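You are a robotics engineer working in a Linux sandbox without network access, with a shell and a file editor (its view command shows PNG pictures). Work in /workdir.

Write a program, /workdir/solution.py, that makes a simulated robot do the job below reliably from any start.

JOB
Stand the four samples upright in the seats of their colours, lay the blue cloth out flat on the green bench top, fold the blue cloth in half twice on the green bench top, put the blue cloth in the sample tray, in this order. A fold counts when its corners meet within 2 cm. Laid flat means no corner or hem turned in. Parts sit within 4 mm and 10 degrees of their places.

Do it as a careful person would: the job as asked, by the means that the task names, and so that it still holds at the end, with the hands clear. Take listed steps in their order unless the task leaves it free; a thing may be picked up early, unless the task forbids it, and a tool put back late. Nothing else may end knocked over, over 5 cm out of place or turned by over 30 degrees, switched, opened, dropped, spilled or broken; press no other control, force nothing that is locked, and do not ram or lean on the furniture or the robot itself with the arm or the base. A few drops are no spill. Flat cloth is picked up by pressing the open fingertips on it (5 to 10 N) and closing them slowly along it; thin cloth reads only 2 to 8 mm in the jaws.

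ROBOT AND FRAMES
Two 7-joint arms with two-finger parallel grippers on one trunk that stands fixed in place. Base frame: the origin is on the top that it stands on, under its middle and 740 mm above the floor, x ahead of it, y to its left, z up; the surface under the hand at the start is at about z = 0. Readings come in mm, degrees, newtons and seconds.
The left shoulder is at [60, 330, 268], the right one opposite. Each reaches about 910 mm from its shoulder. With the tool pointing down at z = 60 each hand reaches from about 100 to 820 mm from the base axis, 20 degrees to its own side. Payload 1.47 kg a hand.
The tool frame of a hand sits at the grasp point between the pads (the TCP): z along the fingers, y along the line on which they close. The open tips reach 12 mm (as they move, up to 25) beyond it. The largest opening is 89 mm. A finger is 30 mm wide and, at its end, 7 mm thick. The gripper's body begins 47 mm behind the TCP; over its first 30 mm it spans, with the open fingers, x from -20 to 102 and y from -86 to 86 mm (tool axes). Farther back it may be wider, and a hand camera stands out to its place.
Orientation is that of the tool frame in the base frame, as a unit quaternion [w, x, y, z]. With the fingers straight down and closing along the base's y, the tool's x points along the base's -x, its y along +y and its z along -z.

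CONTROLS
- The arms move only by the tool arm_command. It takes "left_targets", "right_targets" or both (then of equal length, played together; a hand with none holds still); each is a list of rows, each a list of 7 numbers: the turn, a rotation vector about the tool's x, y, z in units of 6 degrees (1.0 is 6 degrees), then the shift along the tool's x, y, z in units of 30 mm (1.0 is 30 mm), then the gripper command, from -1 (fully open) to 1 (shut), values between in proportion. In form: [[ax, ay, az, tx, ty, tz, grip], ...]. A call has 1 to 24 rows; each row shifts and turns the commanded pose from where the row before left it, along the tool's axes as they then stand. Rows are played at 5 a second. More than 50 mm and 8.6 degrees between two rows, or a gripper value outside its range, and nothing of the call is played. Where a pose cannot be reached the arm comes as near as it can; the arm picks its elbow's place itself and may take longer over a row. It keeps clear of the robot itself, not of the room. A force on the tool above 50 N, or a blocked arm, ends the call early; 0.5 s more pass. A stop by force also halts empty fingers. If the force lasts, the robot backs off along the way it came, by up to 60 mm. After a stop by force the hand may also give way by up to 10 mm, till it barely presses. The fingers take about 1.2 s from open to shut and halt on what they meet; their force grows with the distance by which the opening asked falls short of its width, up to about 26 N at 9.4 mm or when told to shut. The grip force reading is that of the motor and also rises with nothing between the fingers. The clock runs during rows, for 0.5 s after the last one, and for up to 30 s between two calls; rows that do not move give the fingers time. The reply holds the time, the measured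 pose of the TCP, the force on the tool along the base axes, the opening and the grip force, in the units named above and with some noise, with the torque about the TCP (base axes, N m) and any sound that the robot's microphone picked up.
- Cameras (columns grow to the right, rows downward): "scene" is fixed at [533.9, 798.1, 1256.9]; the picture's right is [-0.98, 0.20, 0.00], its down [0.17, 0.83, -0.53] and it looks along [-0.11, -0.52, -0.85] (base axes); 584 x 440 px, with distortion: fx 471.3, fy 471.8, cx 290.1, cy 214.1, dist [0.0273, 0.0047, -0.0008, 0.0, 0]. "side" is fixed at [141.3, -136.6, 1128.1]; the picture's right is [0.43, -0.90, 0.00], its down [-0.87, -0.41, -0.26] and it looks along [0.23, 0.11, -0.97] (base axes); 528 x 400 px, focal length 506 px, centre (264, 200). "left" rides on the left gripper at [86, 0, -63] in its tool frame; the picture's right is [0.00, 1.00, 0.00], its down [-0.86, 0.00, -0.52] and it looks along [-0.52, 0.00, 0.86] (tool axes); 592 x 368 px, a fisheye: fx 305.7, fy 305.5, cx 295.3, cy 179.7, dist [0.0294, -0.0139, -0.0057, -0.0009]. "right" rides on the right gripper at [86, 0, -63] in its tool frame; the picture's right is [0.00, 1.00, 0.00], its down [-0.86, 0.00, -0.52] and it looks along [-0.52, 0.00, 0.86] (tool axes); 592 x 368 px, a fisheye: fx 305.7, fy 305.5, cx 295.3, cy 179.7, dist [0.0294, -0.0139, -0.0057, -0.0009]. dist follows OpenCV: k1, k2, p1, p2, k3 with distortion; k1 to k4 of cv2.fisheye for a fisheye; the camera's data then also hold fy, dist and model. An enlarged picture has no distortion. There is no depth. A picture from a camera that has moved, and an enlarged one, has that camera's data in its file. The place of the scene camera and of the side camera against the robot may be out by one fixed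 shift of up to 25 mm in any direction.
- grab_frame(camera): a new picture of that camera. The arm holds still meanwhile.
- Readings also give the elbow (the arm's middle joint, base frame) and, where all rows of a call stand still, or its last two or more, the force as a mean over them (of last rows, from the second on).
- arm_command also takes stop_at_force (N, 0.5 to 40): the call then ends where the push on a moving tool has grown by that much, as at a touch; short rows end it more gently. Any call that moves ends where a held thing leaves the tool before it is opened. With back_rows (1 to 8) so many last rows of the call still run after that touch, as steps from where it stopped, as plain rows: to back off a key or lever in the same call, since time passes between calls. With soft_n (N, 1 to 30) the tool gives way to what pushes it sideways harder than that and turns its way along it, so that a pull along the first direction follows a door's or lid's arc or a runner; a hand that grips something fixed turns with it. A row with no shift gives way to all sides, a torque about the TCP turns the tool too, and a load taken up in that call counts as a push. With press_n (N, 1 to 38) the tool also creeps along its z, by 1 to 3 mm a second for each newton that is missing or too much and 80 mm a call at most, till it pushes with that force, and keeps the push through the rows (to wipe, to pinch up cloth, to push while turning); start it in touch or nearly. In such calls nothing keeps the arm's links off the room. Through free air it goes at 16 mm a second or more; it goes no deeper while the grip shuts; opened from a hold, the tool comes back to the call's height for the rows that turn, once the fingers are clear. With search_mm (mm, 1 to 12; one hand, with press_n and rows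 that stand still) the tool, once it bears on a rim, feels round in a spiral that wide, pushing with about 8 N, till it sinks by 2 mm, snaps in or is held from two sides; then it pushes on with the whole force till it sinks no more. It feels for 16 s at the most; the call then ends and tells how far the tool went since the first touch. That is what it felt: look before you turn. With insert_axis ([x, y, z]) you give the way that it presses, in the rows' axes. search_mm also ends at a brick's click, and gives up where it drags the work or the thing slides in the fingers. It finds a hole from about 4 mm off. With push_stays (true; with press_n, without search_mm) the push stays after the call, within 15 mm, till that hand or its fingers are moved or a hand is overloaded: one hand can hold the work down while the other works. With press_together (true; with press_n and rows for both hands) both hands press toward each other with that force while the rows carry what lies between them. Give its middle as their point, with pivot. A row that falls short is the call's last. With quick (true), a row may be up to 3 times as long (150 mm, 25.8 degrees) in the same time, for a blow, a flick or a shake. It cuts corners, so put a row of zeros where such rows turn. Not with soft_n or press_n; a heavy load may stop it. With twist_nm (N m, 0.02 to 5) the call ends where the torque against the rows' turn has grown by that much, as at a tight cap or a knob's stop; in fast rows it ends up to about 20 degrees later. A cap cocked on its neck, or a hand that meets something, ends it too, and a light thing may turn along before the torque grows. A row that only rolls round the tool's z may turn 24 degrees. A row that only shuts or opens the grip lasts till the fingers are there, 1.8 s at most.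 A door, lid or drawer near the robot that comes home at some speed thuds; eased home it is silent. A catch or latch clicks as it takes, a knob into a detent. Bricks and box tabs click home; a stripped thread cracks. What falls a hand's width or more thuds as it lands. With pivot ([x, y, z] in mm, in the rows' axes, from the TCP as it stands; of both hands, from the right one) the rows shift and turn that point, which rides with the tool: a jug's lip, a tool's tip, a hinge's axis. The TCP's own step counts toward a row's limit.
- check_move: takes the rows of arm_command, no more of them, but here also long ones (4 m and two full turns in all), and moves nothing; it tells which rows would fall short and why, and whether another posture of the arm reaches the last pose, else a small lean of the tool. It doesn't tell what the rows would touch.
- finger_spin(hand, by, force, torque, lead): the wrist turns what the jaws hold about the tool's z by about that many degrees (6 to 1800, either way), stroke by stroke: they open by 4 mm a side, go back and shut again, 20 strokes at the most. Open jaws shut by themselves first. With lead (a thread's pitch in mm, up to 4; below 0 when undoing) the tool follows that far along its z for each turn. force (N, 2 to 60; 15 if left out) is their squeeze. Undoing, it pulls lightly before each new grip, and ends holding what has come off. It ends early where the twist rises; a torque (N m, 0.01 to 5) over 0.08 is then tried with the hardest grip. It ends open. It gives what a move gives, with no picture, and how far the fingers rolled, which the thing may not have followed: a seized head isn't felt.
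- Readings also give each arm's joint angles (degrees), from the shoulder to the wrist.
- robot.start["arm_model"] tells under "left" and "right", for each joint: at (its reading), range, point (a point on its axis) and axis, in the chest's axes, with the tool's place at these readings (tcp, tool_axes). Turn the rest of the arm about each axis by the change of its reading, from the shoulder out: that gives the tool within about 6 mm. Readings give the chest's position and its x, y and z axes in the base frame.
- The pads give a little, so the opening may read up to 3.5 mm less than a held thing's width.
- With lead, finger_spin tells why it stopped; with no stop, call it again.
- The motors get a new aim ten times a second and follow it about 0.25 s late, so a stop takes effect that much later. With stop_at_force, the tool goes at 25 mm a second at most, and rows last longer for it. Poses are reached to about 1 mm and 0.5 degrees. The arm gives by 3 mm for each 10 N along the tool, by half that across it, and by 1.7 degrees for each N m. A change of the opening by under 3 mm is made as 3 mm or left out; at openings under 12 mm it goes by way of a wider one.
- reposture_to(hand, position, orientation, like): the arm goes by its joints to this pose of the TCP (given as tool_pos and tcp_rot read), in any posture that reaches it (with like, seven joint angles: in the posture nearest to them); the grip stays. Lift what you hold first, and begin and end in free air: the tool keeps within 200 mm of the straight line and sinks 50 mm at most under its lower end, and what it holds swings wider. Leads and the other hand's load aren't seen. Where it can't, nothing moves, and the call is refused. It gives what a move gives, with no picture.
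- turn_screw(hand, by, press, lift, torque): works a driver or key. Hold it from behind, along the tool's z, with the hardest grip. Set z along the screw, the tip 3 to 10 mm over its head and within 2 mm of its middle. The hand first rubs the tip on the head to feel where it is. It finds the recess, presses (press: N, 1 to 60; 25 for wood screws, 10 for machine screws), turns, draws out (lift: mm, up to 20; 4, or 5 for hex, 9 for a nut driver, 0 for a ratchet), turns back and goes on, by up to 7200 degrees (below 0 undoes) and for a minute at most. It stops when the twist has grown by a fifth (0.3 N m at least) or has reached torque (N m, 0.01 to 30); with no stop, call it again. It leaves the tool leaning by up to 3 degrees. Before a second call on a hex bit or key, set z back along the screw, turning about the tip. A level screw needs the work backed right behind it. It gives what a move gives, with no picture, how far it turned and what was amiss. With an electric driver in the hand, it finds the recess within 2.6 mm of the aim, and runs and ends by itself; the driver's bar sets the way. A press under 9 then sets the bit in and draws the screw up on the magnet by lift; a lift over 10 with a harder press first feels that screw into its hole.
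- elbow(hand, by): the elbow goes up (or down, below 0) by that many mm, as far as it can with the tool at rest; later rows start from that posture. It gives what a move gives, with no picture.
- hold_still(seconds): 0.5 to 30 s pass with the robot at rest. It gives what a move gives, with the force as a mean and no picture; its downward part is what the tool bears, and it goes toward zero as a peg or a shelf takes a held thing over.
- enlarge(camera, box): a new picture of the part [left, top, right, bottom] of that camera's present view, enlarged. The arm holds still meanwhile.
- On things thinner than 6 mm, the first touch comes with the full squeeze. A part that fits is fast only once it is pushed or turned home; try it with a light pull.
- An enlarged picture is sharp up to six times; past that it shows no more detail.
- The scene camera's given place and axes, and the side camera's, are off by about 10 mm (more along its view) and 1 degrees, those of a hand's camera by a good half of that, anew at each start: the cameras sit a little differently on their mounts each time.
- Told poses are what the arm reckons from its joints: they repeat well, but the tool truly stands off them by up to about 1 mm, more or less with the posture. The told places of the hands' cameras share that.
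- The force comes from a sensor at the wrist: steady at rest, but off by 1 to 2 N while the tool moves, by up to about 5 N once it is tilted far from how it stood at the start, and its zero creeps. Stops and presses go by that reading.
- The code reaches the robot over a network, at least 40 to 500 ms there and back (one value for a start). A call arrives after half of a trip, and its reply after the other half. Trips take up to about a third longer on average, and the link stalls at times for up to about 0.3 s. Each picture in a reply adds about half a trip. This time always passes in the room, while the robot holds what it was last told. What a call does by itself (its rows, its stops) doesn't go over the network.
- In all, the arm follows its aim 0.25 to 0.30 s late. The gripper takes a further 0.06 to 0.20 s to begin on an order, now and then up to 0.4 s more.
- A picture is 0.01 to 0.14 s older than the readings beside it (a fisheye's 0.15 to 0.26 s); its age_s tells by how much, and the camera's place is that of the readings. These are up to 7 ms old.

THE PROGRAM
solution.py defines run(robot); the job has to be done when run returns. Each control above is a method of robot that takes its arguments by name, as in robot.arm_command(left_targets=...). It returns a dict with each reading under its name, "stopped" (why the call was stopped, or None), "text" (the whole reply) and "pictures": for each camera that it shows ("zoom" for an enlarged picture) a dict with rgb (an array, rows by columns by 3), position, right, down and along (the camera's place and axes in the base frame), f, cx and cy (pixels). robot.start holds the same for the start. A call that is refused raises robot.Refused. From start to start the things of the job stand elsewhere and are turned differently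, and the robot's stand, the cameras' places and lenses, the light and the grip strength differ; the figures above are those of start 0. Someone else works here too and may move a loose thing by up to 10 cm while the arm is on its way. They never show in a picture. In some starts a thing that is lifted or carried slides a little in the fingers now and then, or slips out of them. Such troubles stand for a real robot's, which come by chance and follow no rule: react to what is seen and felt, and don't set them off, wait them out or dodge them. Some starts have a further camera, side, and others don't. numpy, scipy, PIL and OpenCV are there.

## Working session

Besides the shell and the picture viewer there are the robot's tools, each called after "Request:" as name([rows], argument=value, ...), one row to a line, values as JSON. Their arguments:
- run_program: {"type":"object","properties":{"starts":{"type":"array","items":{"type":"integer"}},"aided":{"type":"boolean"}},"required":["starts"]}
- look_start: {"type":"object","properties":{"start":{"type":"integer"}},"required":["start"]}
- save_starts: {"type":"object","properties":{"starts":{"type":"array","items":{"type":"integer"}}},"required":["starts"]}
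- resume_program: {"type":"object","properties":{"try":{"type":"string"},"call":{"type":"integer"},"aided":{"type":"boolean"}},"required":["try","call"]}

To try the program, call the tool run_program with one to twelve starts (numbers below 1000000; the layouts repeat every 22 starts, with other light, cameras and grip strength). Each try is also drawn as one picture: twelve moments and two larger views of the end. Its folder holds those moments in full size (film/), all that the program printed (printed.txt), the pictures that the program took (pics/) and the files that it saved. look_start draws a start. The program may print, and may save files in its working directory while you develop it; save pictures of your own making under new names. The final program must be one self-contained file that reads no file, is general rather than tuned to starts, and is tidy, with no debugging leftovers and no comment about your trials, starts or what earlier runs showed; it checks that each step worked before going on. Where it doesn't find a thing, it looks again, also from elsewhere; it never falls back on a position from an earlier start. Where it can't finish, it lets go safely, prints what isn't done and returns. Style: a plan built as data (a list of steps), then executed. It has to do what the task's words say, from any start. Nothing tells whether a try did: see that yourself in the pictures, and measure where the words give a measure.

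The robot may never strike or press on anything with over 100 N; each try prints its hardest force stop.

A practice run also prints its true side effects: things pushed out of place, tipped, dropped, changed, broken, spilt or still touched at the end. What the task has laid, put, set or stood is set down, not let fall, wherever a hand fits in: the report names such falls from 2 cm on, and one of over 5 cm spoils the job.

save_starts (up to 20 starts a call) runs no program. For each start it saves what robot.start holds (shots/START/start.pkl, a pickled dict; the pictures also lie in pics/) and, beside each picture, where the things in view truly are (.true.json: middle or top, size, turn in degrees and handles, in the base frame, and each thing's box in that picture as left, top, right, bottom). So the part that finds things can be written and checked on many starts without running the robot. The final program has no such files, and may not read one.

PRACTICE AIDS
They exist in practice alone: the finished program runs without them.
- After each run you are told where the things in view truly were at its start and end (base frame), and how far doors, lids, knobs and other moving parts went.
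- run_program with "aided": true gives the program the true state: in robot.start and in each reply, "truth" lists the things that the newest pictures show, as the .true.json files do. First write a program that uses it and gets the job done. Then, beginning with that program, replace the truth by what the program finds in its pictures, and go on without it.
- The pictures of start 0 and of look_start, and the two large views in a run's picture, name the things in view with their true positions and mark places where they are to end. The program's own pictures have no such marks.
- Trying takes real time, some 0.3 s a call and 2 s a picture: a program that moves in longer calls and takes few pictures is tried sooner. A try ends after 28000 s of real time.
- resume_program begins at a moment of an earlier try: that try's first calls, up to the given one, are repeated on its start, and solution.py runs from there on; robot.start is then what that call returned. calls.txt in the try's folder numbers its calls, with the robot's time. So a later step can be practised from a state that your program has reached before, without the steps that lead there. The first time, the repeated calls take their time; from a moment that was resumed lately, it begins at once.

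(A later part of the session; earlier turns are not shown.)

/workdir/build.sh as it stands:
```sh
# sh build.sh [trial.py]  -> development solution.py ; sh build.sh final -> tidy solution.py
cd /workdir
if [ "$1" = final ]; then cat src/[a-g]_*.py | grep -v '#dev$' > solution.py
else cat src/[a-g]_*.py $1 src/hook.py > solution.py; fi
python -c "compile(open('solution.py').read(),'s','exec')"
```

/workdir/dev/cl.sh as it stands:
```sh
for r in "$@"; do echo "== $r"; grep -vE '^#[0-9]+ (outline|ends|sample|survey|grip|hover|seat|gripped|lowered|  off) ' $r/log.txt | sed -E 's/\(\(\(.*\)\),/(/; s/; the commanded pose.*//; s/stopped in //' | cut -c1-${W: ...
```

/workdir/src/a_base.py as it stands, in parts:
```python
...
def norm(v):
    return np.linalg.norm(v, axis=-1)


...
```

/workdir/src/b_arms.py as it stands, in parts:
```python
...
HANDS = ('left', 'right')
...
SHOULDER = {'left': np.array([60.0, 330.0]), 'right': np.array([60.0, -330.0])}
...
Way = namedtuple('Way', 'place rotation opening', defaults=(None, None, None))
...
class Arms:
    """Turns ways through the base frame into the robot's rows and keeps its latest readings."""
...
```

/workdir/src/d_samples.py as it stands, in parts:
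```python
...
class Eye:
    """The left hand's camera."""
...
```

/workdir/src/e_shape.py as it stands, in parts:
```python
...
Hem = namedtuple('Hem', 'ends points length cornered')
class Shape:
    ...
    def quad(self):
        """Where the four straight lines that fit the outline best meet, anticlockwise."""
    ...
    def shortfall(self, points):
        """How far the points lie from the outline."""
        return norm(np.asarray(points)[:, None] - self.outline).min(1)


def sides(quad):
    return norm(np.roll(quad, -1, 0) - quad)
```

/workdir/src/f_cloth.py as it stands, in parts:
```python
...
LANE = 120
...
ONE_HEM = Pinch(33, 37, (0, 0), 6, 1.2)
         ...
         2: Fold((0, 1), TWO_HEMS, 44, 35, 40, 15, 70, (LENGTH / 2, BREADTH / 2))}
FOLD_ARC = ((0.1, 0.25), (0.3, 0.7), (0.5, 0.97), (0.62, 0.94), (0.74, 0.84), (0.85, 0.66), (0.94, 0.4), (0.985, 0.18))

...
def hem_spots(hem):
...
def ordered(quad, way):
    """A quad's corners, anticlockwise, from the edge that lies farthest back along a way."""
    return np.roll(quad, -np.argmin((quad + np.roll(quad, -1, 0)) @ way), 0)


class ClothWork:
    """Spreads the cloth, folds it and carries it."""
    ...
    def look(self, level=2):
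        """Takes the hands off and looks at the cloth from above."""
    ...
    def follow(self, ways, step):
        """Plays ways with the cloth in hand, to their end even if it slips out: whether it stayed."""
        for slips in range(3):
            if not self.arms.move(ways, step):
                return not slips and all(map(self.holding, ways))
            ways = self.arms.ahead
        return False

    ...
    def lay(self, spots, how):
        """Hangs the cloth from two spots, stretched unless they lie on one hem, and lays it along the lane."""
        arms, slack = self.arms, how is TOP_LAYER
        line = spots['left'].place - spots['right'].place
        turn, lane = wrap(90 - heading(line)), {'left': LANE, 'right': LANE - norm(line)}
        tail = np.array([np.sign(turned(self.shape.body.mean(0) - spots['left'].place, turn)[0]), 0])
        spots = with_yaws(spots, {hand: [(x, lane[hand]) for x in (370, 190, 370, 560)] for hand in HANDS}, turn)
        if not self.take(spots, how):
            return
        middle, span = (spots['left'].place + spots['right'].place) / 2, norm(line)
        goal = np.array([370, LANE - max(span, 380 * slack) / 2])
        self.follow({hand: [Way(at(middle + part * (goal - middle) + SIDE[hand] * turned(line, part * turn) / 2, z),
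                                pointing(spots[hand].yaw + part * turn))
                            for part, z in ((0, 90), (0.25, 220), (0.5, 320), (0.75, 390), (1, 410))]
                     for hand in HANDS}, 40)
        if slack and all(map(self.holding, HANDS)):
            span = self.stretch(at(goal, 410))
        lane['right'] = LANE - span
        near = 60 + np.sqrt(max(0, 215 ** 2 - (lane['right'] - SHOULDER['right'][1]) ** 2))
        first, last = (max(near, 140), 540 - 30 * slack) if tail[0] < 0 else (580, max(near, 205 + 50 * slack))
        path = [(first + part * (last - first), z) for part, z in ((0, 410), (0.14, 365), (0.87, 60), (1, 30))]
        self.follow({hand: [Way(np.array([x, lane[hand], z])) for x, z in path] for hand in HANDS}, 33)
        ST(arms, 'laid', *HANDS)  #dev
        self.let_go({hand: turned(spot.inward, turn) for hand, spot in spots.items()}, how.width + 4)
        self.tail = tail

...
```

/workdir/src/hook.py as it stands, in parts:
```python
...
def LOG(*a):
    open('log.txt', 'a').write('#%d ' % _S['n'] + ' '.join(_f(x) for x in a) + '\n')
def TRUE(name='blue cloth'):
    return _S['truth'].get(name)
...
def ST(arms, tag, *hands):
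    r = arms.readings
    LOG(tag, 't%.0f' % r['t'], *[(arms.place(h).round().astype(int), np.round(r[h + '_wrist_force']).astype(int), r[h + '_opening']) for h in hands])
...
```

```bash
cd /workdir && cat dev/e8.py; echo ------; cat dev/lib1.py; ls runs | tr '\n' ' '
```

```text
def run(robot):
    b=Bot(robot); C=b.corners()[:,:2]
    e=unit(C[2]-C[3]); n=np.array([e[1],-e[0]])
    c={'left':C[2],'right':C[3]}
    yc=-10; p=both(lambda h:c[h]-S[h]*11*e+32*n)
    pinch4(b,both(lambda h:(p[h],n,ori(ang(n)+90*S[h]))),width=36)
    e=np.linalg.norm(p['left']-p['right'])/2+2
    R=both(lambda h:ori(90*S[h]))
    b.move(both(lambda h:[(P3(p[h]+[40,0],150),None),([260,yc+S[h]*e,410],R[h]),([140,yc+S[h]*e,415],None)]),step=35); b.st('hang','left','right')
    b.snap('side','s')
    b.move(both(lambda h:[([200,yc+S[h]*e,370],None),([500,yc+S[h]*e,60],None),([550,yc+S[h]*e,30],None)]),step=30); b.st('laid','left','right')
    b.snap('left','a'); b.snap('right','b')
    b.move(both(lambda h:[(b.pose(h)[0]+[12,0,-1],None,opening2g(30))]),n=4,ramp=True); b.st('opened','left','right')
    b.snap('left','c'); b.snap('right','d')
    b.move(both(lambda h:[(b.pose(h)[0]+[35,0,0],None),(b.pose(h)[0]+[35,0,150],None)]),step=20); b.st('wiped')
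    view2(b,'right',[390,-10],'v')
------
import numpy as np, cv2, pickle, time, os
from scipy.spatial.transform import Rotation as Rot

def print(*a):
    open('log.txt','a').write(' '.join(str(x) for x in a)+'\n')
DOWN=np.diag([-1.,1.,-1.])
SH={'left':np.array([60.,330.]),'right':np.array([60.,-330.])}
def q2R(q): return Rot.from_quat([q[1],q[2],q[3],q[0]]).as_matrix()
def Rz(a): return Rot.from_euler('z',a,degrees=True).as_matrix()
def Ry(a): return Rot.from_euler('y',a,degrees=True).as_matrix()
def Rx(a): return Rot.from_euler('x',a,degrees=True).as_matrix()
def ori(yaw,pitch=0,roll=0): return Rz(yaw)@Ry(pitch)@Rx(roll)@DOWN
def wrap(a): return (a+180)%360-180
def ang(v): return np.degrees(np.arctan2(v[1],v[0]))
def unit(v): v=np.array(v,float); return v/np.linalg.norm(v)
def dirv(a): return np.array([np.cos(np.radians(a)),np.sin(np.radians(a))])
def P3(xy,z): return np.array([xy[0],xy[1],z],float)
def split(R):
    z=R[:,2]; ax=np.cross([0,0,-1.],z); s=np.linalg.norm(ax)
    lean=ax/s*np.arctan2(s,-z[2]) if s>1e-9 else np.zeros(3)
    M=Rot.from_rotvec(-lean).as_matrix()@R@DOWN
    return ang(M[:,0]),lean
def join(yaw,lean): return Rot.from_rotvec(lean).as_matrix()@Rz(yaw)@DOWN
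def az(h,p,R=None):
    w=np.array(p[:2],float)
    if R is not None: w=w-250*R[:2,2]
    return ang(w-SH[h])
def relyaw(h,p,yaw): return (yaw-az(h,p))%360
def best_yaw(h,p,yaw,period=180):
    c=[yaw+k*period for k in range(int(360/period))]
    return min(c,key=lambda y:abs(relyaw(h,p,y)-180))
def opening2g(mm): return float(np.clip(1-2*mm/89.,-1,1))
class Cam:
    def __init__(s,pic):
        s.rgb=pic['rgb']; s.p=np.array(pic['position'],float); s.R=np.array([pic['right'],pic['down'],pic['along']],float).T
        s.f=np.array([pic['f'],pic.get('fy',pic['f'])]); s.c=np.array([pic['cx'],pic['cy']]); s.model=pic.get('model'); s.d=np.array(pic.get('dist',[0]*5),float)
    def project(s,P):
        q=(np.asarray(P,float)-s.p)@s.R
        if s.model=='fisheye':
            r=np.hypot(q[...,0],q[...,1])+1e-9; t=np.arctan2(r,q[...,2]); t2=t*t
            m=q[...,:2]*(t*(1+t2*(s.d[0]+t2*(s.d[1]+t2*(s.d[2]+t2*s.d[3]))))/r)[...,None]
        else:
            m=q[...,:2]/np.maximum(q[...,2:],1e-3); r2=(m*m).sum(-1,keepdims=True)
            m=m*(1+s.d[0]*r2+s.d[1]*r2*r2)
        return m*s.f+s.c
    def ray(s,uv):
        m=(np.asarray(uv,float)-s.c)/s.f; r=np.linalg.norm(m,axis=-1,keepdims=True)+1e-12; t=r.copy()
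        if s.model=='fisheye':
            for _ in range(8): t2=t*t; t=r/(1+t2*(s.d[0]+t2*(s.d[1]+t2*(s.d[2]+t2*s.d[3]))))
            v=np.concatenate([m/r*np.sin(t),np.cos(t)],-1)
        else:
            for _ in range(8): t=r/(1+s.d[0]*t*t+s.d[1]*t**4)
            v=np.concatenate([m/r*t,np.ones_like(t)],-1)
        v=v@s.R.T
        return v/np.linalg.norm(v,axis=-1,keepdims=True)
    def plane(s,uv,z=0):
        v=s.ray(uv); return s.p+v*((z-s.p[2])/v[...,2:])
    def box(s,c,half):
        uv=s.project(np.array([[c[0]+a*half,c[1]+b*half,c[2]] for a,b in((1,0),(0,1),(-1,0),(0,-1))]))
        H,W=s.rgb.shape[:2]
        return [int(max(0,uv[:,0].min())),int(max(0,uv[:,1].min())),int(min(W,uv[:,0].max())),int(min(H,uv[:,1].max()))]
class Bot:
    def __init__(s,robot):
        s.r=robot; s.last=robot.start; s.grip={'left':-1.,'right':-1.}; s.n=0; s.t0=time.time()
        for h in s.grip:
            o=robot.start[h+'_opening']
            s.grip[h]=1. if robot.start[h+'_grasp_force']>8 or o<3 else opening2g(o)
    def pose(s,h): return np.array(s.last[h+'_tool_pos'],float), q2R(s.last[h+'_tcp_rot'])
    def call(s,name,**k):
        r=getattr(s.r,name)(**k); s.n+=1
        if 'left_tool_pos' in r: s.last=r
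        return r
    def path(s,h,way):
        p,R=s.pose(h); yaw,lean=split(R); j7=s.last[h+'_joint angles'][6]
        guess=az(h,p,R)+(180+j7 if h=='left' else 180-j7)
        yaw=guess+wrap(yaw-guess)
        out=[np.r_[p,yaw,lean,s.grip[h]]]
        for w in way:
            v=out[-1].copy()
            if w[0] is not None: v[:3]=w[0]
            if len(w)>1 and w[1] is not None:
                y,v[4:7]=split(w[1]); a=az(h,v[:3],w[1]); v[3]=a+(y-a)%360
            if len(w)>2: v[7]=w[2]
            out.append(v)
        return out
    def count(s,a,b,step,turn):
        return max(1,int(np.ceil(max(np.linalg.norm(b[:3]-a[:3])/step,(abs(b[3]-a[3])+np.degrees(np.linalg.norm(b[4:7]-a[4:7])))/turn)-1e-6)))
    def move(s,ways,step=45,turn=8.4,n=None,ramp=False,**k):
        paths={h:s.path(h,w) for h,w in ways.items()}; m=len(next(iter(paths.values())))
        rows={h:[] for h in ways}
        for i in range(m-1):
            c=n or max(s.count(P[i],P[i+1],step,turn) for P in paths.values())
            for h,P in paths.items():
                for j in range(c):
                    a=P[i]+(P[i+1]-P[i])*j/c; b=P[i]+(P[i+1]-P[i])*(j+1)/c
                    Ra=join(a[3],a[4:7]); Rb=join(b[3],b[4:7])
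                    rows[h].append([*map(float,Rot.from_matrix(Ra.T@Rb).as_rotvec(degrees=True)/6),*map(float,Ra.T@(b[:3]-a[:3])/30),float(b[7] if ramp else P[i+1][7])])
        for h,P in paths.items(): s.grip[h]=P[-1][7]
        N=len(rows[h])
        for i in range(0,N,24):
            r=s.call('arm_command',**{h+'_targets':rows[h][i:i+24] for h in rows},**k)
            if r['stopped']:
                if 'stop_at_force' not in k: print('stopped',r['stopped'])
                break
        else:
            for h,P in paths.items():
                e=np.linalg.norm(s.pose(h)[0]-P[-1][:3])
                if e>8 and 'press_n' not in k: print('  short by %.0f'%e,h,s.last[h+'_joint angles'])
        return r
    def go(s,h,*way,**k): return s.move({h:list(way)},**k)
    def snap(s,cam,tag,box=None):
        r=s.call('grab_frame',camera=cam) if box is None else s.call('enlarge',camera=cam,box=box)
        pic=r['pictures'][cam if box is None else 'zoom']
        pickle.dump({'pic':pic,'state':{k:v for k,v in s.last.items() if k!='pictures'},'truth':r.get('truth')},open(f'{tag}.pkl','wb'))
        cv2.imwrite(f'p{s.n:03d}_{tag}.png',pic['rgb'][:,:,::-1])
        return Cam(pic)
    def truth(s,name='blue cloth',key='centre'):
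        for t in s.last.get('truth',[]):
            if t['name']==name and key in t: return t
    def st(s,tag,*hs):
        r=s.last; c=s.truth()
        print('#%d'%s.n,tag,'t',r['t'],'real %.0f'%(time.time()-s.t0),*[(np.round(r[h+'_tool_pos']).astype(int).tolist(),r[h+'_wrist_force'],r[h+'_opening']) for h in hs], c and (np.array(c['own_corners']).astype(int).tolist(),c['lies_open'],c['top_z']))
    def corners(s): return np.array(s.truth()['own_corners'])
    def view(s,h,c,tag,height=560,half=260,yaw=None):
        a=az(h,c); yaw=a+180 if yaw is None else yaw
        R=ori(yaw,18); cam=P3(c,height)
        s.go(h,(cam-R@[86,0,-63],R,-1))
        f=s.snap(h,tag+'_f')
        z=s.snap(h,tag,f.box(P3(c,0),half))
        return f,z
def tip(o): return 12+13*np.sqrt(max(0,1-(o/89.)**2))
def pinch(b,spots,width=40,force=7):
    g=opening2g(width)
    b.move({h:[(P3(p,90),R,g),(P3(p,tip(width)+8),R,g)] for h,(p,R) in spots.items()})
    b.move({h:[(None,None,g)] for h in spots},n=4,press_n=force); b.st('pressed',*spots)
    b.move({h:[(None,None,1)] for h in spots},n=8,ramp=True,press_n=force); b.st('pinched',*spots)

def blue(rgb):
    f=cv2.GaussianBlur(rgb.astype(np.float32),(0,0),0.8)
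    return (f[...,2]-f[...,1])/(f.sum(-1)+30)
def outline(cam,z=2):
    m=(blue(cam.rgb)>0.02).astype(np.uint8)
    m=cv2.morphologyEx(m,cv2.MORPH_OPEN,np.ones((2,2),np.uint8))
    cs,_=cv2.findContours(m,cv2.RETR_EXTERNAL,cv2.CHAIN_APPROX_NONE)
    c=max(cs,key=cv2.contourArea)[:,0].astype(float)
    return cam.plane(c,z)[:,:2]
PARK={'left':([300,480,330],ori(210)),'right':([300,-480,330],ori(150))}
def inward(O,p,r=40):
    X,Y=np.meshgrid(np.arange(-r,r+1,4),np.arange(-r,r+1,4)); G=np.c_[X.ravel(),Y.ravel()]; G=G[np.hypot(*G.T)<=r]
    ins=np.array([cv2.pointPolygonTest(O.astype(np.float32),tuple(map(float,p+g)),False)>0 for g in G])
    return unit(G[ins].mean(0)), ins.mean()*360
def pinch2(b,spots,width=34,force=6,drift=0.5):
    """spots: hand -> (centre at the start, inward direction, R)"""
    g=opening2g(width)
    b.move({h:[(P3(p,90),R,g),(P3(p,tip(width)+3),R,g)] for h,(p,d,R) in spots.items()})
    b.move({h:[(None,None,g)] for h in spots},n=2,press_n=force); b.st('pressed',*spots)
    b.move({h:[(b.pose(h)[0]+P3(d*drift*(width-2)/2,0),None,1)] for h,(p,d,R) in spots.items()},n=6,ramp=True,press_n=force); b.st('pinched',*spots)
def hang_lay(b,h,L=420,release=True):
    p,_=b.pose(h)
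    b.go(h,(P3(p,200),None),([390,100,440],None)); b.st('up',h)
    b.go(h,([390,60,330],None),([390,100-L*0.95,32],None),step=30); b.st('laid',h)
    if release:
        b.go(h,(None,None,0),(b.pose(h)[0]+[0,-20,10],None),(b.pose(h)[0]+[0,-20,100],None),step=25)
def stretch_lay(b,yc=-30,yaws=(135,225)):
    pl,pr=b.pose('left')[0],b.pose('right')[0]; D=np.linalg.norm(pl-pr); a0=ang(pl-pr); m=(pl+pr)/2
    b.move({'left':[(P3(pl,150),None)],'right':[(P3(pr,150),None)]})
    W={'left':[],'right':[]}; D2=min(D,250)
    Rl,Rr=b.pose('left')[1],b.pose('right')[1]
    for t in (0.5,1):
        c=m[:2]+(np.array([330,yc])-m[:2])*t; u=dirv(a0+(90-a0)*t)*(D+(D2-D)*t)/2
        W['left'].append((P3(c+u,150+210*t),ori(yaws[0]) if t==1 else None)); W['right'].append((P3(c-u,150+210*t),ori(yaws[1]) if t==1 else None))
    b.move(W); b.st('lifted','left','right')
    r=b.move({'left':[([330,yc+215,360],None)],'right':[([330,yc-215,360],None)]},step=4.5,stop_at_force=3); 
    b.st('stretched','left','right'); 
    pl,pr=b.pose('left')[0],b.pose('right')[0]; D=np.linalg.norm(pl-pr); print('D',D,r['stopped'])
    b.snap('scene','hang',Cam(b.r.start['pictures']['scene']).box([330,yc,220],330) if 'pictures' in b.r.start and 'scene' in b.r.start['pictures'] else None)
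    e=D/2-4
    b.move({h:[([190,yc+s*e,350],None),([240,yc+s*e,290],None),([500,yc+s*e,50],None),([540,yc+s*e,29],None)] for h,s in(('left',1),('right',-1))},step=30); b.st('laid2','left','right')
    b.move({h:[(None,None,opening2g(30))] for h in ('left','right')}); b.st('opened','left','right')
    b.move({h:[(b.pose(h)[0]+[15,s*15,0],None),(b.pose(h)[0]+[15,s*15,100],None)] for h,s in(('left',1),('right',-1))},step=25)
    return D

def view2(b,h,c,tag,half=260):
    R=ori(az(h,c)+180,18); cam=P3(c,690)
    o='left' if h=='right' else 'right'
    b.move({h:[(cam-R@[86,0,-63],R,-1)],o:[PARK[o]]})
    f=Cam(dict(rgb=np.zeros((368,592,3)),position=cam,right=R[:,1],down=R@[-.856,0,-.517],along=R@[-.517,0,.856],f=305.7,cx=295.3,cy=179.7,model='fisheye'))
    z=b.snap(h,tag,[180,0,410,230]); b.st(tag)
    return z
def both(f): return {h:f(h) for h in('left','right')}
def pick_yaw(h,pts,yaws):
    best=max((0,180),key=lambda o:min(180-abs(relyaw(h,pts[0],yaws[0]+o)+(y-yaws[0])-(az(h,p)-az(h,pts[0]))-180) for p,y in zip(pts,yaws)))
    return best
def pinch3(b,spots,width=42,force=6,n=8):
    g=opening2g(width)
    b.move({h:[(P3(p,90),R,g),(P3(p,tip(width)+3),R,g)] for h,(p,R) in spots.items()})
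    b.move({h:[(None,None,g)] for h in spots},n=2,press_n=force)
    b.move({h:[(None,None,1)] for h in spots},n=n,ramp=True,press_n=force); b.st('pinched',*spots)

def pinch4(b,spots,width=44,force=6,n=6,fast=False):
    """spots: hand -> (point of the inner pad's face, inward direction, R)"""
    g=opening2g(width)
    b.move({h:[(P3(p-d*width/2,90),R,g),(P3(p-d*width/2,tip(width)+3),R,g)] for h,(p,d,R) in spots.items()})
    b.move({h:[(None,None,g)] for h in spots},n=2,press_n=force)
    b.move({h:[(b.pose(h)[0]+P3(d*(width-2)/2,0),None,1)] for h,(p,d,R) in spots.items()},n=n,ramp=True,press_n=force); b.move({h:[(None,None,1)] for h in spots}); b.st("pinched",*spots)
S={'left':1,'right':-1}

def pinch5(b,spots,width=36,tries=3):
    todo=dict(spots)
    for k in range(tries):
        pinch4(b,{h:(p+d*6*k,d,R) for h,(p,d,R) in todo.items()},width=width+6*k)
        todo={h:v for h,v in todo.items() if b.last[h+'_opening']<1.2}
        if not todo: return True
        b.move({h:[(b.pose(h)[0]+[0,0,30],None)] for h in todo})
    return False
def fold(b,c,t,n,apex=0.75,zl=32,width=36,depth=32,land=28):
    """c,t: hand->corner, target; n inward"""
    e=unit(c['left']-c['right'])
    p=both(lambda h:c[h]-S[h]*11*e+depth*n)
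    R=both(lambda h:ori(ang(n)+90*S[h]))
    pinch5(b,both(lambda h:(p[h],n,R[h])),width=width)
    e2=unit(t['left']-t['right']); m=(t['left']+t['right'])/2; n2=np.array([e2[1],-e2[0]]); n2*=np.sign(n2@n)
    half=np.linalg.norm(p['left']-p['right'])/2+2
    q=both(lambda h:m+S[h]*half*e2-land*n2)
    L=np.linalg.norm(q['left']-p['left'])/2
    W=both(lambda h:[(P3(p[h]+(q[h]-p[h])*f,26+z),None) for f,z in((0.3,L*0.6*min(1,apex*1.25)),(0.5,L*apex),(0.7,L*0.6*min(1,apex*1.25)),(0.93,25),(1,zl-26))])
    b.move(W,step=25); b.st('laid','left','right')
    b.snap('left','fa')
    b.move(both(lambda h:[(b.pose(h)[0]+P3(12*n2,0),None,opening2g(30))]),n=4,ramp=True); b.st('opened','left','right')
    b.move(both(lambda h:[(b.pose(h)[0]+P3(35*n2,0),None),(b.pose(h)[0]+P3(35*n2,150),None)]),step=20); b.st('wiped')
def drag(b,h,p,d,force=3,yaw=None,step=6):
    R=ori(best_yaw(h,p,ang(d)+90 if yaw is None else yaw))
    b.go(h,(P3(p,90),R,1),(P3(p,31),R))
    b.go(h,(None,None),n=2,press_n=force); b.st('pressed',h)
    b.go(h,(b.pose(h)[0]+P3(d,0),None),step=step,press_n=force); b.st('dragged',h)
    b.go(h,(b.pose(h)[0]+[0,0,90],None)); b.st('up',h)
def lean_ori(yaw,n,deg):
    """fingers lean so that the finger on the +n side is higher"""
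    return Rot.from_rotvec(np.radians(deg)*np.array([n[1],-n[0],0])).as_matrix()@ori(yaw)
def sweep(b,spots,width=64,lean=2.5,force=4):
    """spots: hand->(pin point, outward dir, yaw)"""
    b.move({h:[(P3(p,70),lean_ori(y,n,lean),1),(P3(p,34),None)] for h,(p,n,y) in spots.items()})
    b.move({h:[(None,None,1)] for h in spots},n=3,press_n=force); b.st('pinned',*spots)
    W={}
    for h,(p,n,y) in spots.items():
        q=b.pose(h)[0]
        W[h]=[(q+P3(n*o/2,tip(o)-25+o/2*np.radians(lean)),None,opening2g(o)) for o in np.linspace(0,width,9)[1:]]
    b.move(W,n=1,press_n=force); b.st('swept',*spots)
    b.move({h:[(b.pose(h)[0]+[0,0,90],ori(y))] for h,(p,n,y) in spots.items()}); b.st('up',*spots)
def fold2(b,c,t,n,zl=32,width=36,depth=32,land=26,side=16,yaws=None,extra=0):
    e=unit(c['left']-c['right'])
    p=both(lambda h:c[h]-S[h]*side*e+depth*n)
    Y=yaws or both(lambda h:ang(n)+90*S[h])
    pinch5(b,both(lambda h:(p[h],n,ori(Y[h]))),width=width)
    e2=unit(t['left']-t['right']); m=(t['left']+t['right'])/2; n2=np.array([e2[1],-e2[0]]); n2*=np.sign(n2@n)
    half=np.linalg.norm(p['left']-p['right'])/2+extra
    q=both(lambda h:m+S[h]*half*e2-land*n2)
    L=np.linalg.norm(q['left']-p['left'])/2
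    for seg in (((0.1,0.25),(0.3,0.7),(0.5,0.97)),((0.62,0.94),(0.74,0.84),(0.85,0.66)),((0.94,0.40),(0.985,0.18)),((1,(zl-26)/L),)):
        b.move(both(lambda h:[(P3(p[h]+(q[h]-p[h])*f,26+z*L),None) for f,z in seg]),step=20); b.st('f%.2f'%seg[-1][0],'left','right')
    b.snap('left','fa'); b.snap('right','fb')
    b.move(both(lambda h:[(b.pose(h)[0]+P3(6*n2,0),None,opening2g(24))]),n=3,ramp=True)
    b.move(both(lambda h:[(b.pose(h)[0]+[0,0,45],None)])); b.st('opened','left','right')
    b.snap('left','fc'); b.snap('right','fd')
    sweep(b,both(lambda h:(q[h]-28*n2+S[h]*4*e2,n2,Y[h])))
    b.snap('left','fe'); b.snap('right','ff')
def probe(b,ways):
    paths={h:b.path(h,w) for h,w in ways.items()}; rows={h:[] for h in ways}
    for h,P in paths.items():
        for a,c in zip(P,P[1:]):
            Ra=join(a[3],a[4:7]); Rb=join(c[3],c[4:7])
            rows[h].append([*map(float,Rot.from_matrix(Ra.T@Rb).as_rotvec(degrees=True)/6),*map(float,Ra.T@(c[:3]-a[:3])/30),-1.])
    try: return b.r.check_move(**{h+'_targets':rows[h] for h in rows})['text']
    except b.r.Refused as e: return 'refused '+str(e)
def pinch6(b,spots,width=44,force=6,n=6,lean=(3,3)):
    """spots: hand -> (point of the inner pad's face, inward direction, yaw)"""
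    g=opening2g(width)
    def at(p,d,y,o,l,z):
        R=lean_ori(y,d,l); return P3(p-d*o/2,z)-R[:,2]*tip(o),R
    b.move({h:[(*at(p,d,y,width,lean[0],60),g),(*at(p,d,y,width,lean[0],6),g)] for h,(p,d,y) in spots.items()})
    b.move({h:[(None,None,g)] for h in spots},n=3,press_n=force)
    W={}
    for h,(p,d,y) in spots.items():
        q=b.pose(h)[0]; W[h]=[]
        for f in np.linspace(0,1,n+1)[1:]:
            o=width*(1-f); l=lean[0]+(lean[1]-lean[0])*f*f; a,R=at(p,d,y,max(o,2),l,0)
            W[h].append((P3(a,q[2]),R,opening2g(o)))
    b.move(W,n=1,press_n=force); b.move({h:[(None,None,1)] for h in spots}); b.st("pinched",*spots)
def fold3(b,c,t,n,Y,zl=32,gap=8,depth=48,land=44,side=14,lean=(3,6),force=8,do_sweep=True):
    e=unit(c['left']-c['right'])
    p=both(lambda h:c[h]-S[h]*side*e+depth*n)
    pinch6(b,both(lambda h:(p[h],n,Y[h])),width=depth+gap,lean=lean,force=force)
    e2=unit(t['left']-t['right']); m=(t['left']+t['right'])/2; n2=np.array([e2[1],-e2[0]]); n2*=np.sign(n2@n)
    half=np.linalg.norm(p['left']-p['right'])/2
    q=both(lambda h:m+S[h]*half*e2-land*n2)
    L=np.linalg.norm(q['left']-p['left'])/2
    for seg in (((0.1,0.25),(0.3,0.7),(0.5,0.97)),((0.62,0.94),(0.74,0.84),(0.85,0.66),(0.94,0.40),(0.985,0.18)),((1,(zl-26)/L),)):
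        b.move(both(lambda h:[(P3(p[h]+(q[h]-p[h])*f,26+z*L),ori(Y[h])) for f,z in seg]),step=20); b.st('f%.2f'%seg[-1][0],'left','right')
    b.snap('left','fa'); b.snap('right','fb')
    b.move(both(lambda h:[(b.pose(h)[0]+P3(18*n2,0),None,opening2g(40))]),n=4,ramp=True); b.st('opened','left','right')
    b.move(both(lambda h:[(b.pose(h)[0]+P3(15*n2,50),None)])); b.st('lifted','left','right')
    b.snap('left','fc'); b.snap('right','fd')
    if do_sweep: sweep(b,both(lambda h:(q[h]-15*n2+S[h]*2*e2,n2,Y[h])),width=70)
    b.snap('left','fe'); b.snap('right','ff')
def carry(b,p,n,Y,depth,length,lean=(5,8),gap=8,shift=(-60,60)):
    h='left'
    pinch6(b,{h:(p+depth*n,n,Y)},width=depth+gap,lean=lean,force=9)
    b.snap('left','ff',[235,165,355,285]); q=p+depth*n; H=length-depth
    b.go(h,(P3(q+n*H*0.3,26+H*0.6),ori(Y)),(P3(q+n*H*0.8,26+H+40),None),step=20); b.st('hang',h)
    b.snap('left','fb',[235,165,355,285]); b.snap('left','fa')
    q=q+np.array(shift)
    b.go(h,(P3(q+n*(H+10),26+H+30),None),(P3(q+n*H*0.8,26+H*0.85),None),(P3(q+n*H*0.25,26+H*0.35),None),(P3(q,34),None),step=15); b.st('laid',h)
    b.snap('side','fd',[100,60,330,290]); b.snap('left','fc')
    b.go(h,(b.pose(h)[0]-P3(n*(depth+4)/2,0),None,opening2g(depth+6)),n=6,ramp=True); b.st('opened',h)
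    b.go(h,(b.pose(h)[0]+[0,0,80],None)); b.st('up',h)
    b.snap('left','fe')
    view2(b,'right',[390,-10],'v2')
002_start1 004_start0 005_start0 006_start0 006_start15 006_start20 006_start21 007_start0 007_start14 007_start15 007_start2 007_start20 007_start21 007_start5 007_start6 008_start0 009_start0 010_start0 011_start0 012_start0 013_start0 014_start0 015_start0 016_start0 017_start0 018_start0 019_start0 020_start0 021_start0 022_start0 023_start0 024_start0 025_start0 026_start0 027_start0 028_start0 029_start0 030_start7 031_start1 031_start11 031_start16 031_start20 031_start3 031_start30 031_start4 031_start6 031_start7 031_start9 032_start7 033_start1 033_start11 033_start16 033_start20 033_start3 033_start30 033_start4 033_start6 033_start9 034_start0 035_start0 036_start20 036_start7 037_start40 037_start46 037_start47 037_start48 037_start50 037_start53 037_start54 037_start55 037_start60 037_start61 038_start5 039_start11 039_start2 039_start20 039_start5 040_start1 040_start3 040_start4 040_start7 
```

```bash
cd /workdir && python dev/cv.py 9 220 runs/040_*
```

```text
(no output)
```

View /workdir/v/m.png

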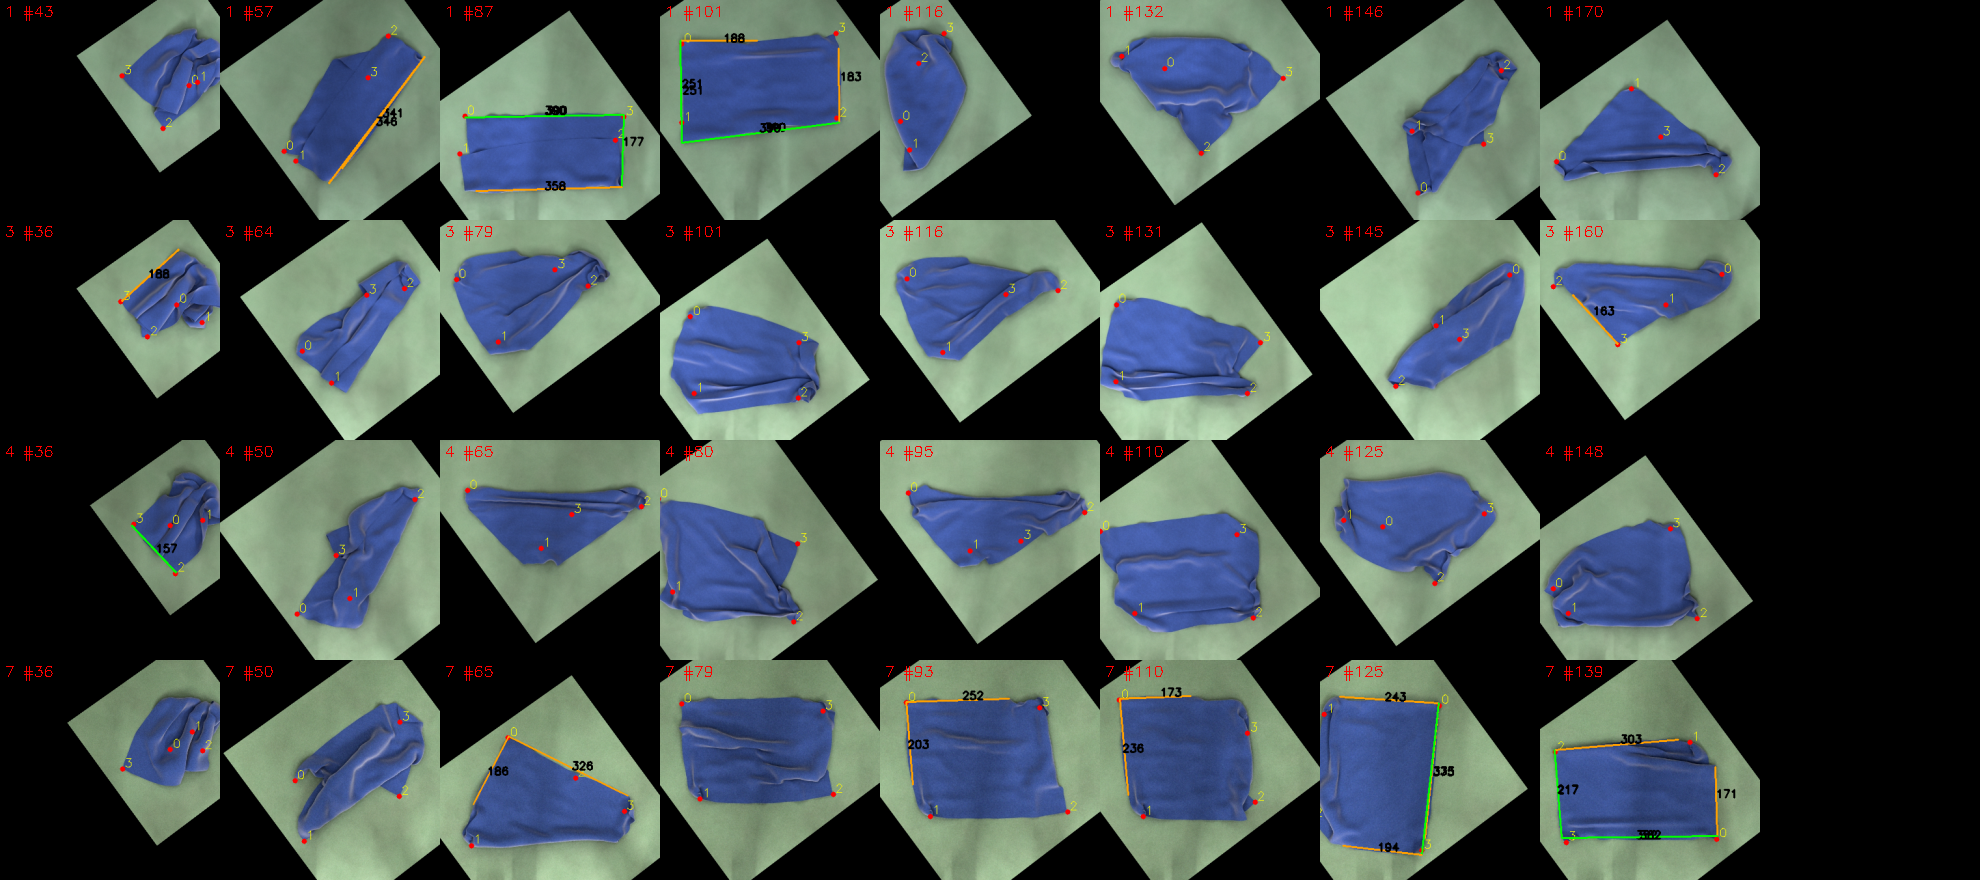

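```bash
cd /workdir && sh dev/cl.sh runs/040_start7 | grep -E 'look|quad' | cut -c1-170; cat dev/fake.py | head -60; python - <<'E'
import re
s=open('/workdir/src/f_cloth.py').read()
old=s[s.index("        lane['right'] = LANE - span\n"):s.index("        ST(arms, 'laid', *HANDS)")]
new='''        lane['right'] = LANE - span
        near = 60 + np.sqrt(max(0, 215 ** 2 - (lane['right'] - SHOULDER['right'][1]) ** 2))
        first, last = (150, 570) if tail[0] < 0 else (605, max(near, 200))
        top = np.interp(span, (300, 345, 400), (385, 315, 285))
        path = [(first, top + 25), *((first + part * (last - first), 30 + rise * (top - 30)) for part, rise in LAY_SLOPE)]
        self.follow({hand: [Way(np.array([x, lane[hand], z])) for x, z in path] for hand in HANDS}, 33)
'''
s=s.replace(old,new)
s=s.replace("FOLD_ARC = (","LAY_SLOPE = ((0, 1), (0.2, 0.88), (0.88, 0.09), (1, 0))\nFOLD_ARC = (")
open('/workdir/src/f_cloth.py','w').write(s)
E
cat > dev/e24.py <<'E'

MOVES=9
def true_hem(way):
    C=np.array(TRUE()['own_corners'])[:,:2]
    if np.cross(C[1]-C[0],C[2]-C[1])<0: C=C[::-1]
    q=ordered(C,way)
    return Hem([q[0],q[1]],np.array([q[0],q[1]]),norm(q[1]-q[0]),[True,True])
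def trial(robot):
    arms = Arms(robot); eye = Eye(arms); cw=ClothWork(arms,eye)
    cw.look()
    for way in ((-1,0),(1,0),(-1,0),(1,0),(0,1),(1,0),(-1,0)):
        h=true_hem(way); LOG('HEM',way,h.length)
        cw.lay(hem_spots(h),ONE_HEM)
        s=cw.look(); q=s.quad(); LOG('quad',sides(q),s.shortfall(q))
E
sh build.sh dev/e24.py
```

```text
#22 look 0.29 (0.29,53.0)
#36 look 0.31 (0.30,43.0)
#50 look 0.47 (0.46,57.0)
#65 look 0.61 (0.58,30.0)
#79 look 0.76 (0.72,40.0)
#93 look 0.87 (0.82,34.0)
#110 look 0.78 (0.74,44.0)
#125 look 0.87 (0.82,36.0)
#139 look 0.77 (0.73,27.0)
"""dry run of solution.py's geometry with a fake robot that replays pictures of a run"""
import sys,pickle,glob,os,numpy as np
from scipy.spatial.transform import Rotation
def load():
    G={}; os.makedirs('/tmp/fk',exist_ok=True); src=open('/workdir/solution.py').read(); os.chdir('/tmp/fk'); open('log.txt','w'); exec(src,G); return G
class Fake:
    Refused=RuntimeError
    def __init__(s): s.start=s.r=dict(pickle.load(open('/workdir/shots/0/start.pkl','rb'))); s.n=0; s.rows=0
    def arm_command(s,**k):
        r=dict(s.r); r['stopped']=None; r['text']=''
        for h in('left','right'):
            rows=k.get(h+'_targets')
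            if not rows: continue
            assert 1<=len(rows)<=24
            p=np.array(r[h+'_tool_pos']); R=Rotation.from_quat(np.roll(r[h+'_tcp_rot'],-1))
            for w in rows:
                w=np.array(w); assert np.isfinite(w).all() and np.linalg.norm(w[:3])*6<=8.6 and np.linalg.norm(w[3:6])*30<=50,w
                p=p+R.apply(w[3:6]*30); R=R*Rotation.from_rotvec(w[:3]*6,degrees=True)
            r[h+'_tool_pos']=p.tolist(); r[h+'_tcp_rot']=np.roll(R.as_quat(),1).tolist(); r[h+'_opening']=max(s.thick,(1-w[6])*44.5)
            j=list(r[h+'_joint angles']); j[6]=s.G['twist'](h,p,R.as_matrix())*s.G['SIDE'][h]; r[h+'_joint angles']=j
            s.tw=max(getattr(s,'tw',0),abs(j[6]))
        r['t']+=len(k.get('left_targets') or k['right_targets'])*0.2+0.8; s.r=r; return r
    thick=5.2
    def hold_still(s,seconds): return s.r
```

Request:
resume_program(try="012_start0", call=52, aided=true)

```text
start 0: the program ran to its end; ended at 349 s after 110 calls; force stops 0; side effects: none; picture: runs/041_start0/film.png
truly, at the start (base frame, mm): green handle middle [409.0, 406.0, 30.0], turned -18.0 degrees; red runner middle [374.0, 317.0, 20.0], turned -18.0 degrees; brass ferrule middle [287.0, 341.0, 27.0], turned -18.0 degrees; black end cap middle [322.0, 429.0, 16.0], turned -18.0 degrees; blue cloth middle [226.0, -231.0, 23.0], its own corners [[221.0, -230.0, 1.0], [271.0, -331.0, 24.0], [280.0, -272.0, 63.0], [128.0, -118.0, 2.0]], 22% lying open; green bench top top [345.0, 95.0, 0.0], turned -90.0 degrees; sample tray top [352.0, 393.0, 4.0], turned -18.0 degrees; sample tray middle [343.0, 365.0, 14.0], turned -18.0 degrees
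truly, at the end (base frame, mm): green handle middle [409.0, 406.0, 30.0], turned -18.0 degrees; red runner middle [374.0, 317.0, 20.0], turned -18.0 degrees; brass ferrule middle [287.0, 341.0, 27.0], turned -18.0 degrees; black end cap middle [322.0, 429.0, 16.0], turned -18.0 degrees; blue cloth middle [444.0, -57.0, 2.0], its own corners [[588.0, -254.0, 1.0], [302.0, -236.0, 12.0], [290.0, 142.0, 1.0], [585.0, 135.0, 2.0]], 98% lying open; green bench top top [345.0, 95.0, 0.0], turned -90.0 degrees; sample tray top [352.0, 393.0, 4.0], turned -18.0 degrees
```

```bash
cd /workdir && cat runs/041_start0/log.txt | cut -c1-220; SKIP=0 python dev/cv.py 4 480 runs/041_start0
```

```text
#5 look 0.99 (((191,-157,4),(206,143,19),(578,144,1),(575,-167,12)),0.96,19.0)
#5 HEM (-1,0) 311
#10 pinched t136 ([547,127,27],[1,-1,5],2.4) ([545,-150,29],[2,2,8],3.6)
#13 laid t146 ([570,121,30],[0,-2,0],2.4) ([570,-159,30],[0,3,0],2.0)
#20 look 0.98 (((218,-180,4),(220,119,20),(594,133,1),(596,-172,13)),0.96,20.0)
#20 quad [302,376,306,380] [7.8,5.5,6.7,4.1]
#20 HEM (1,0) 299
#25 pinched t168 ([252,103,27],[-1,0,3],2.0) ([249,-164,26],[-2,0,6],2.4)
#28 laid t180 ([200,121,30],[0,0,0],2.0) ([200,-147,29],[0,0,0],2.4)
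#35 look 0.99 (((176,-157,14),(186,130,9),(559,157,1),(556,-152,14)),0.96,16.0)
#35 quad [306,380,308,383] [13.4,4.9,3.6,5.3]
#35 HEM (-1,0) 309
#40 pinched t202 ([528,141,27],[2,0,5],7.6) ([525,-134,26],[1,1,6],2.0)
#43 laid t212 ([570,120,31],[0,0,0],2.4) ([570,-157,30],[0,1,0],2.0)
#50 look 0.98 (((231,-200,9),(227,95,9),(592,131,4),(613,-167,4)),0.96,11.0)
#50 quad [308,380,306,376] [10.2,4.6,10.3,7.0]
#50 HEM (1,0) 295
#55 pinched t234 ([258,79,26],[-1,-1,6],2.4) ([262,-184,26],[-1,1,5],2.4)
#58 laid t244 ([200,120,30],[0,0,0],2.4) ([200,-143,30],[0,0,0],2.4)
#65 look 0.97 (((193,-157,1),(178,131,10),(536,181,2),(559,-125,5)),0.95,16.0)
#65 quad [305,377,309,371] [16.1,15.7,5.6,5.3]
#65 HEM (0,1) 367
#70 pinched t266 ([540,-95,27],[0,-1,4],3.6) ([207,-124,26],[0,0,3],2.4)
#73 laid t276 ([570,121,30],[0,0,0],2.0) ([570,-216,30],[0,0,0],2.4)
#80 look 0.98 (((593,-251,1),(304,-232,9),(290,140,1),(587,134,3)),0.97,17.0)
#80 quad [301,385,305,382] [14.4,1.73,10.1,4.4]
#80 HEM (1,0) 372
#85 pinched t297 ([322,125,26],[-2,0,8],2.0) ([335,-214,26],[-2,0,6],2.4)
#88 laid t308 ([245,120,30],[0,0,0],2.0) ([245,-221,30],[0,0,0],2.4)
#89   TEXT t: 308.9 left_tool_pos: [232.8, 120.0, 30.0] left_tcp_rot: [0.001, 0.707, -0.707, 0.0] left_wrist_force: [0.0, 0.2, -0.5] left_ft_torque: [-0.02, 0.01, -0.01] left_opening: 24.0 left_grasp_force: 0.0 left_join
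#95 look 0.99 (((513,-268,1),(219,-236,11),(219,136,1),(521,125,3)),0.96,12.0)
#95 quad [301,387,307,382] [11.2,3.4,4.5,7.0]
#95 HEM (-1,0) 393
#100 pinched t328 ([489,110,26],[1,0,4],2.0) ([482,-250,26],[1,0,4],2.0)
#103 laid t338 ([570,120,31],[0,0,0],2.0) ([570,-241,30],[0,0,0],2.0)
#110 look 0.99 (((588,-254,1),(302,-236,12),(290,142,1),(585,135,2)),0.98,17.0)
#110 quad [305,386,305,387] [12.2,9.4,10.4,2.8]
#110 END real 697
```

View /workdir/v/m.png

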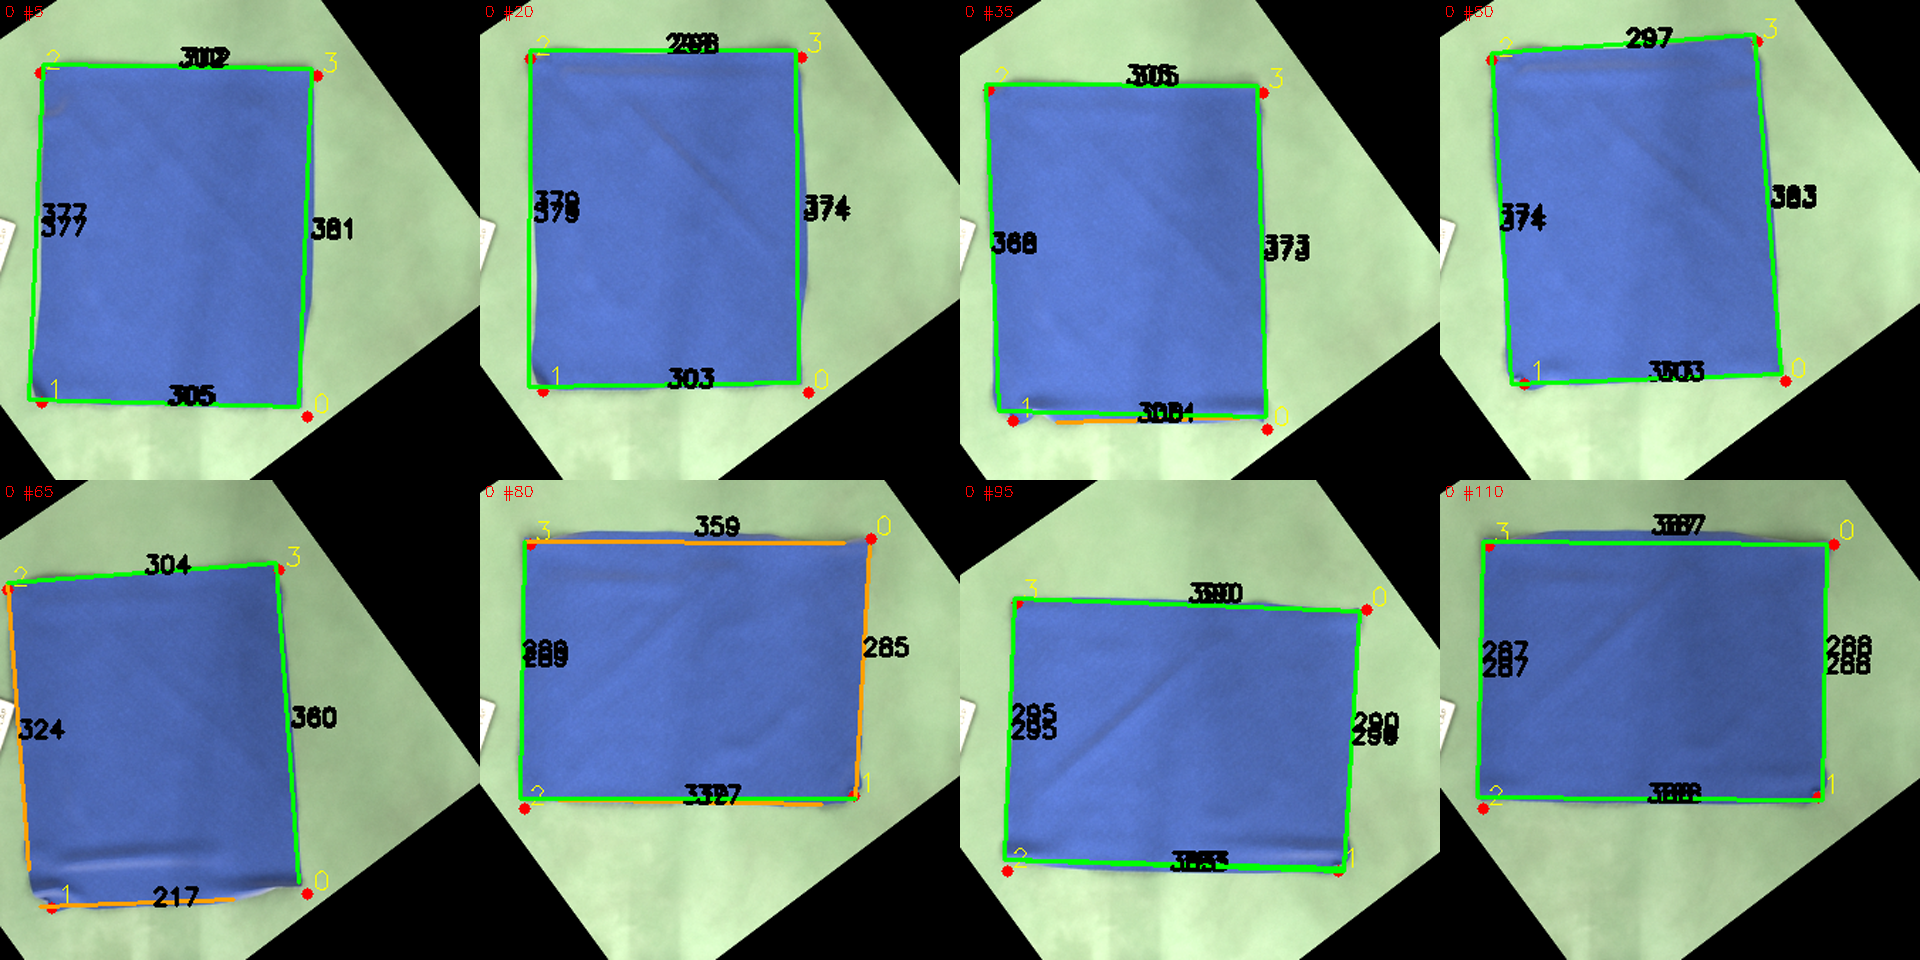

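```bash
cd /workdir && cat dev/tip.py; python dev/tip.py 8 240 041_start0:20:0123 041_start0:35:0123 041_start0:50:0123 041_start0:65:0123 041_start0:80:0123 041_start0:95:0123 041_start0:110:0123
```

```text
import sys; sys.path.insert(0,'/workdir/dev'); from cv import *
ims=[];lab=[]
for a in sys.argv[3:]:
    run,n,ks=a.split(':'); run='runs/'+run
    d=pickle.load(open('%s/p%03d.pkl'%(run,int(n)),'rb')); v=G['View'](d['pic'],mount_of(run))
    for k in ks:
        c=d['truth']['blue cloth']['own_corners'][int(k)]; h=45
        o=draw(v,{'truth':{}},(c[0]-h,c[0]+h,c[1]-h,c[1]+h),0.3,False); cv2.circle(o,(150,150),3,(0,0,255),1); ims.append(o); lab.append('%s#%s c%s z%d'%(run.split('start')[1],n,k,c[2]))
mont(ims,'/workdir/v/m.png',int(sys.argv[1]),int(sys.argv[2]),lab)
```

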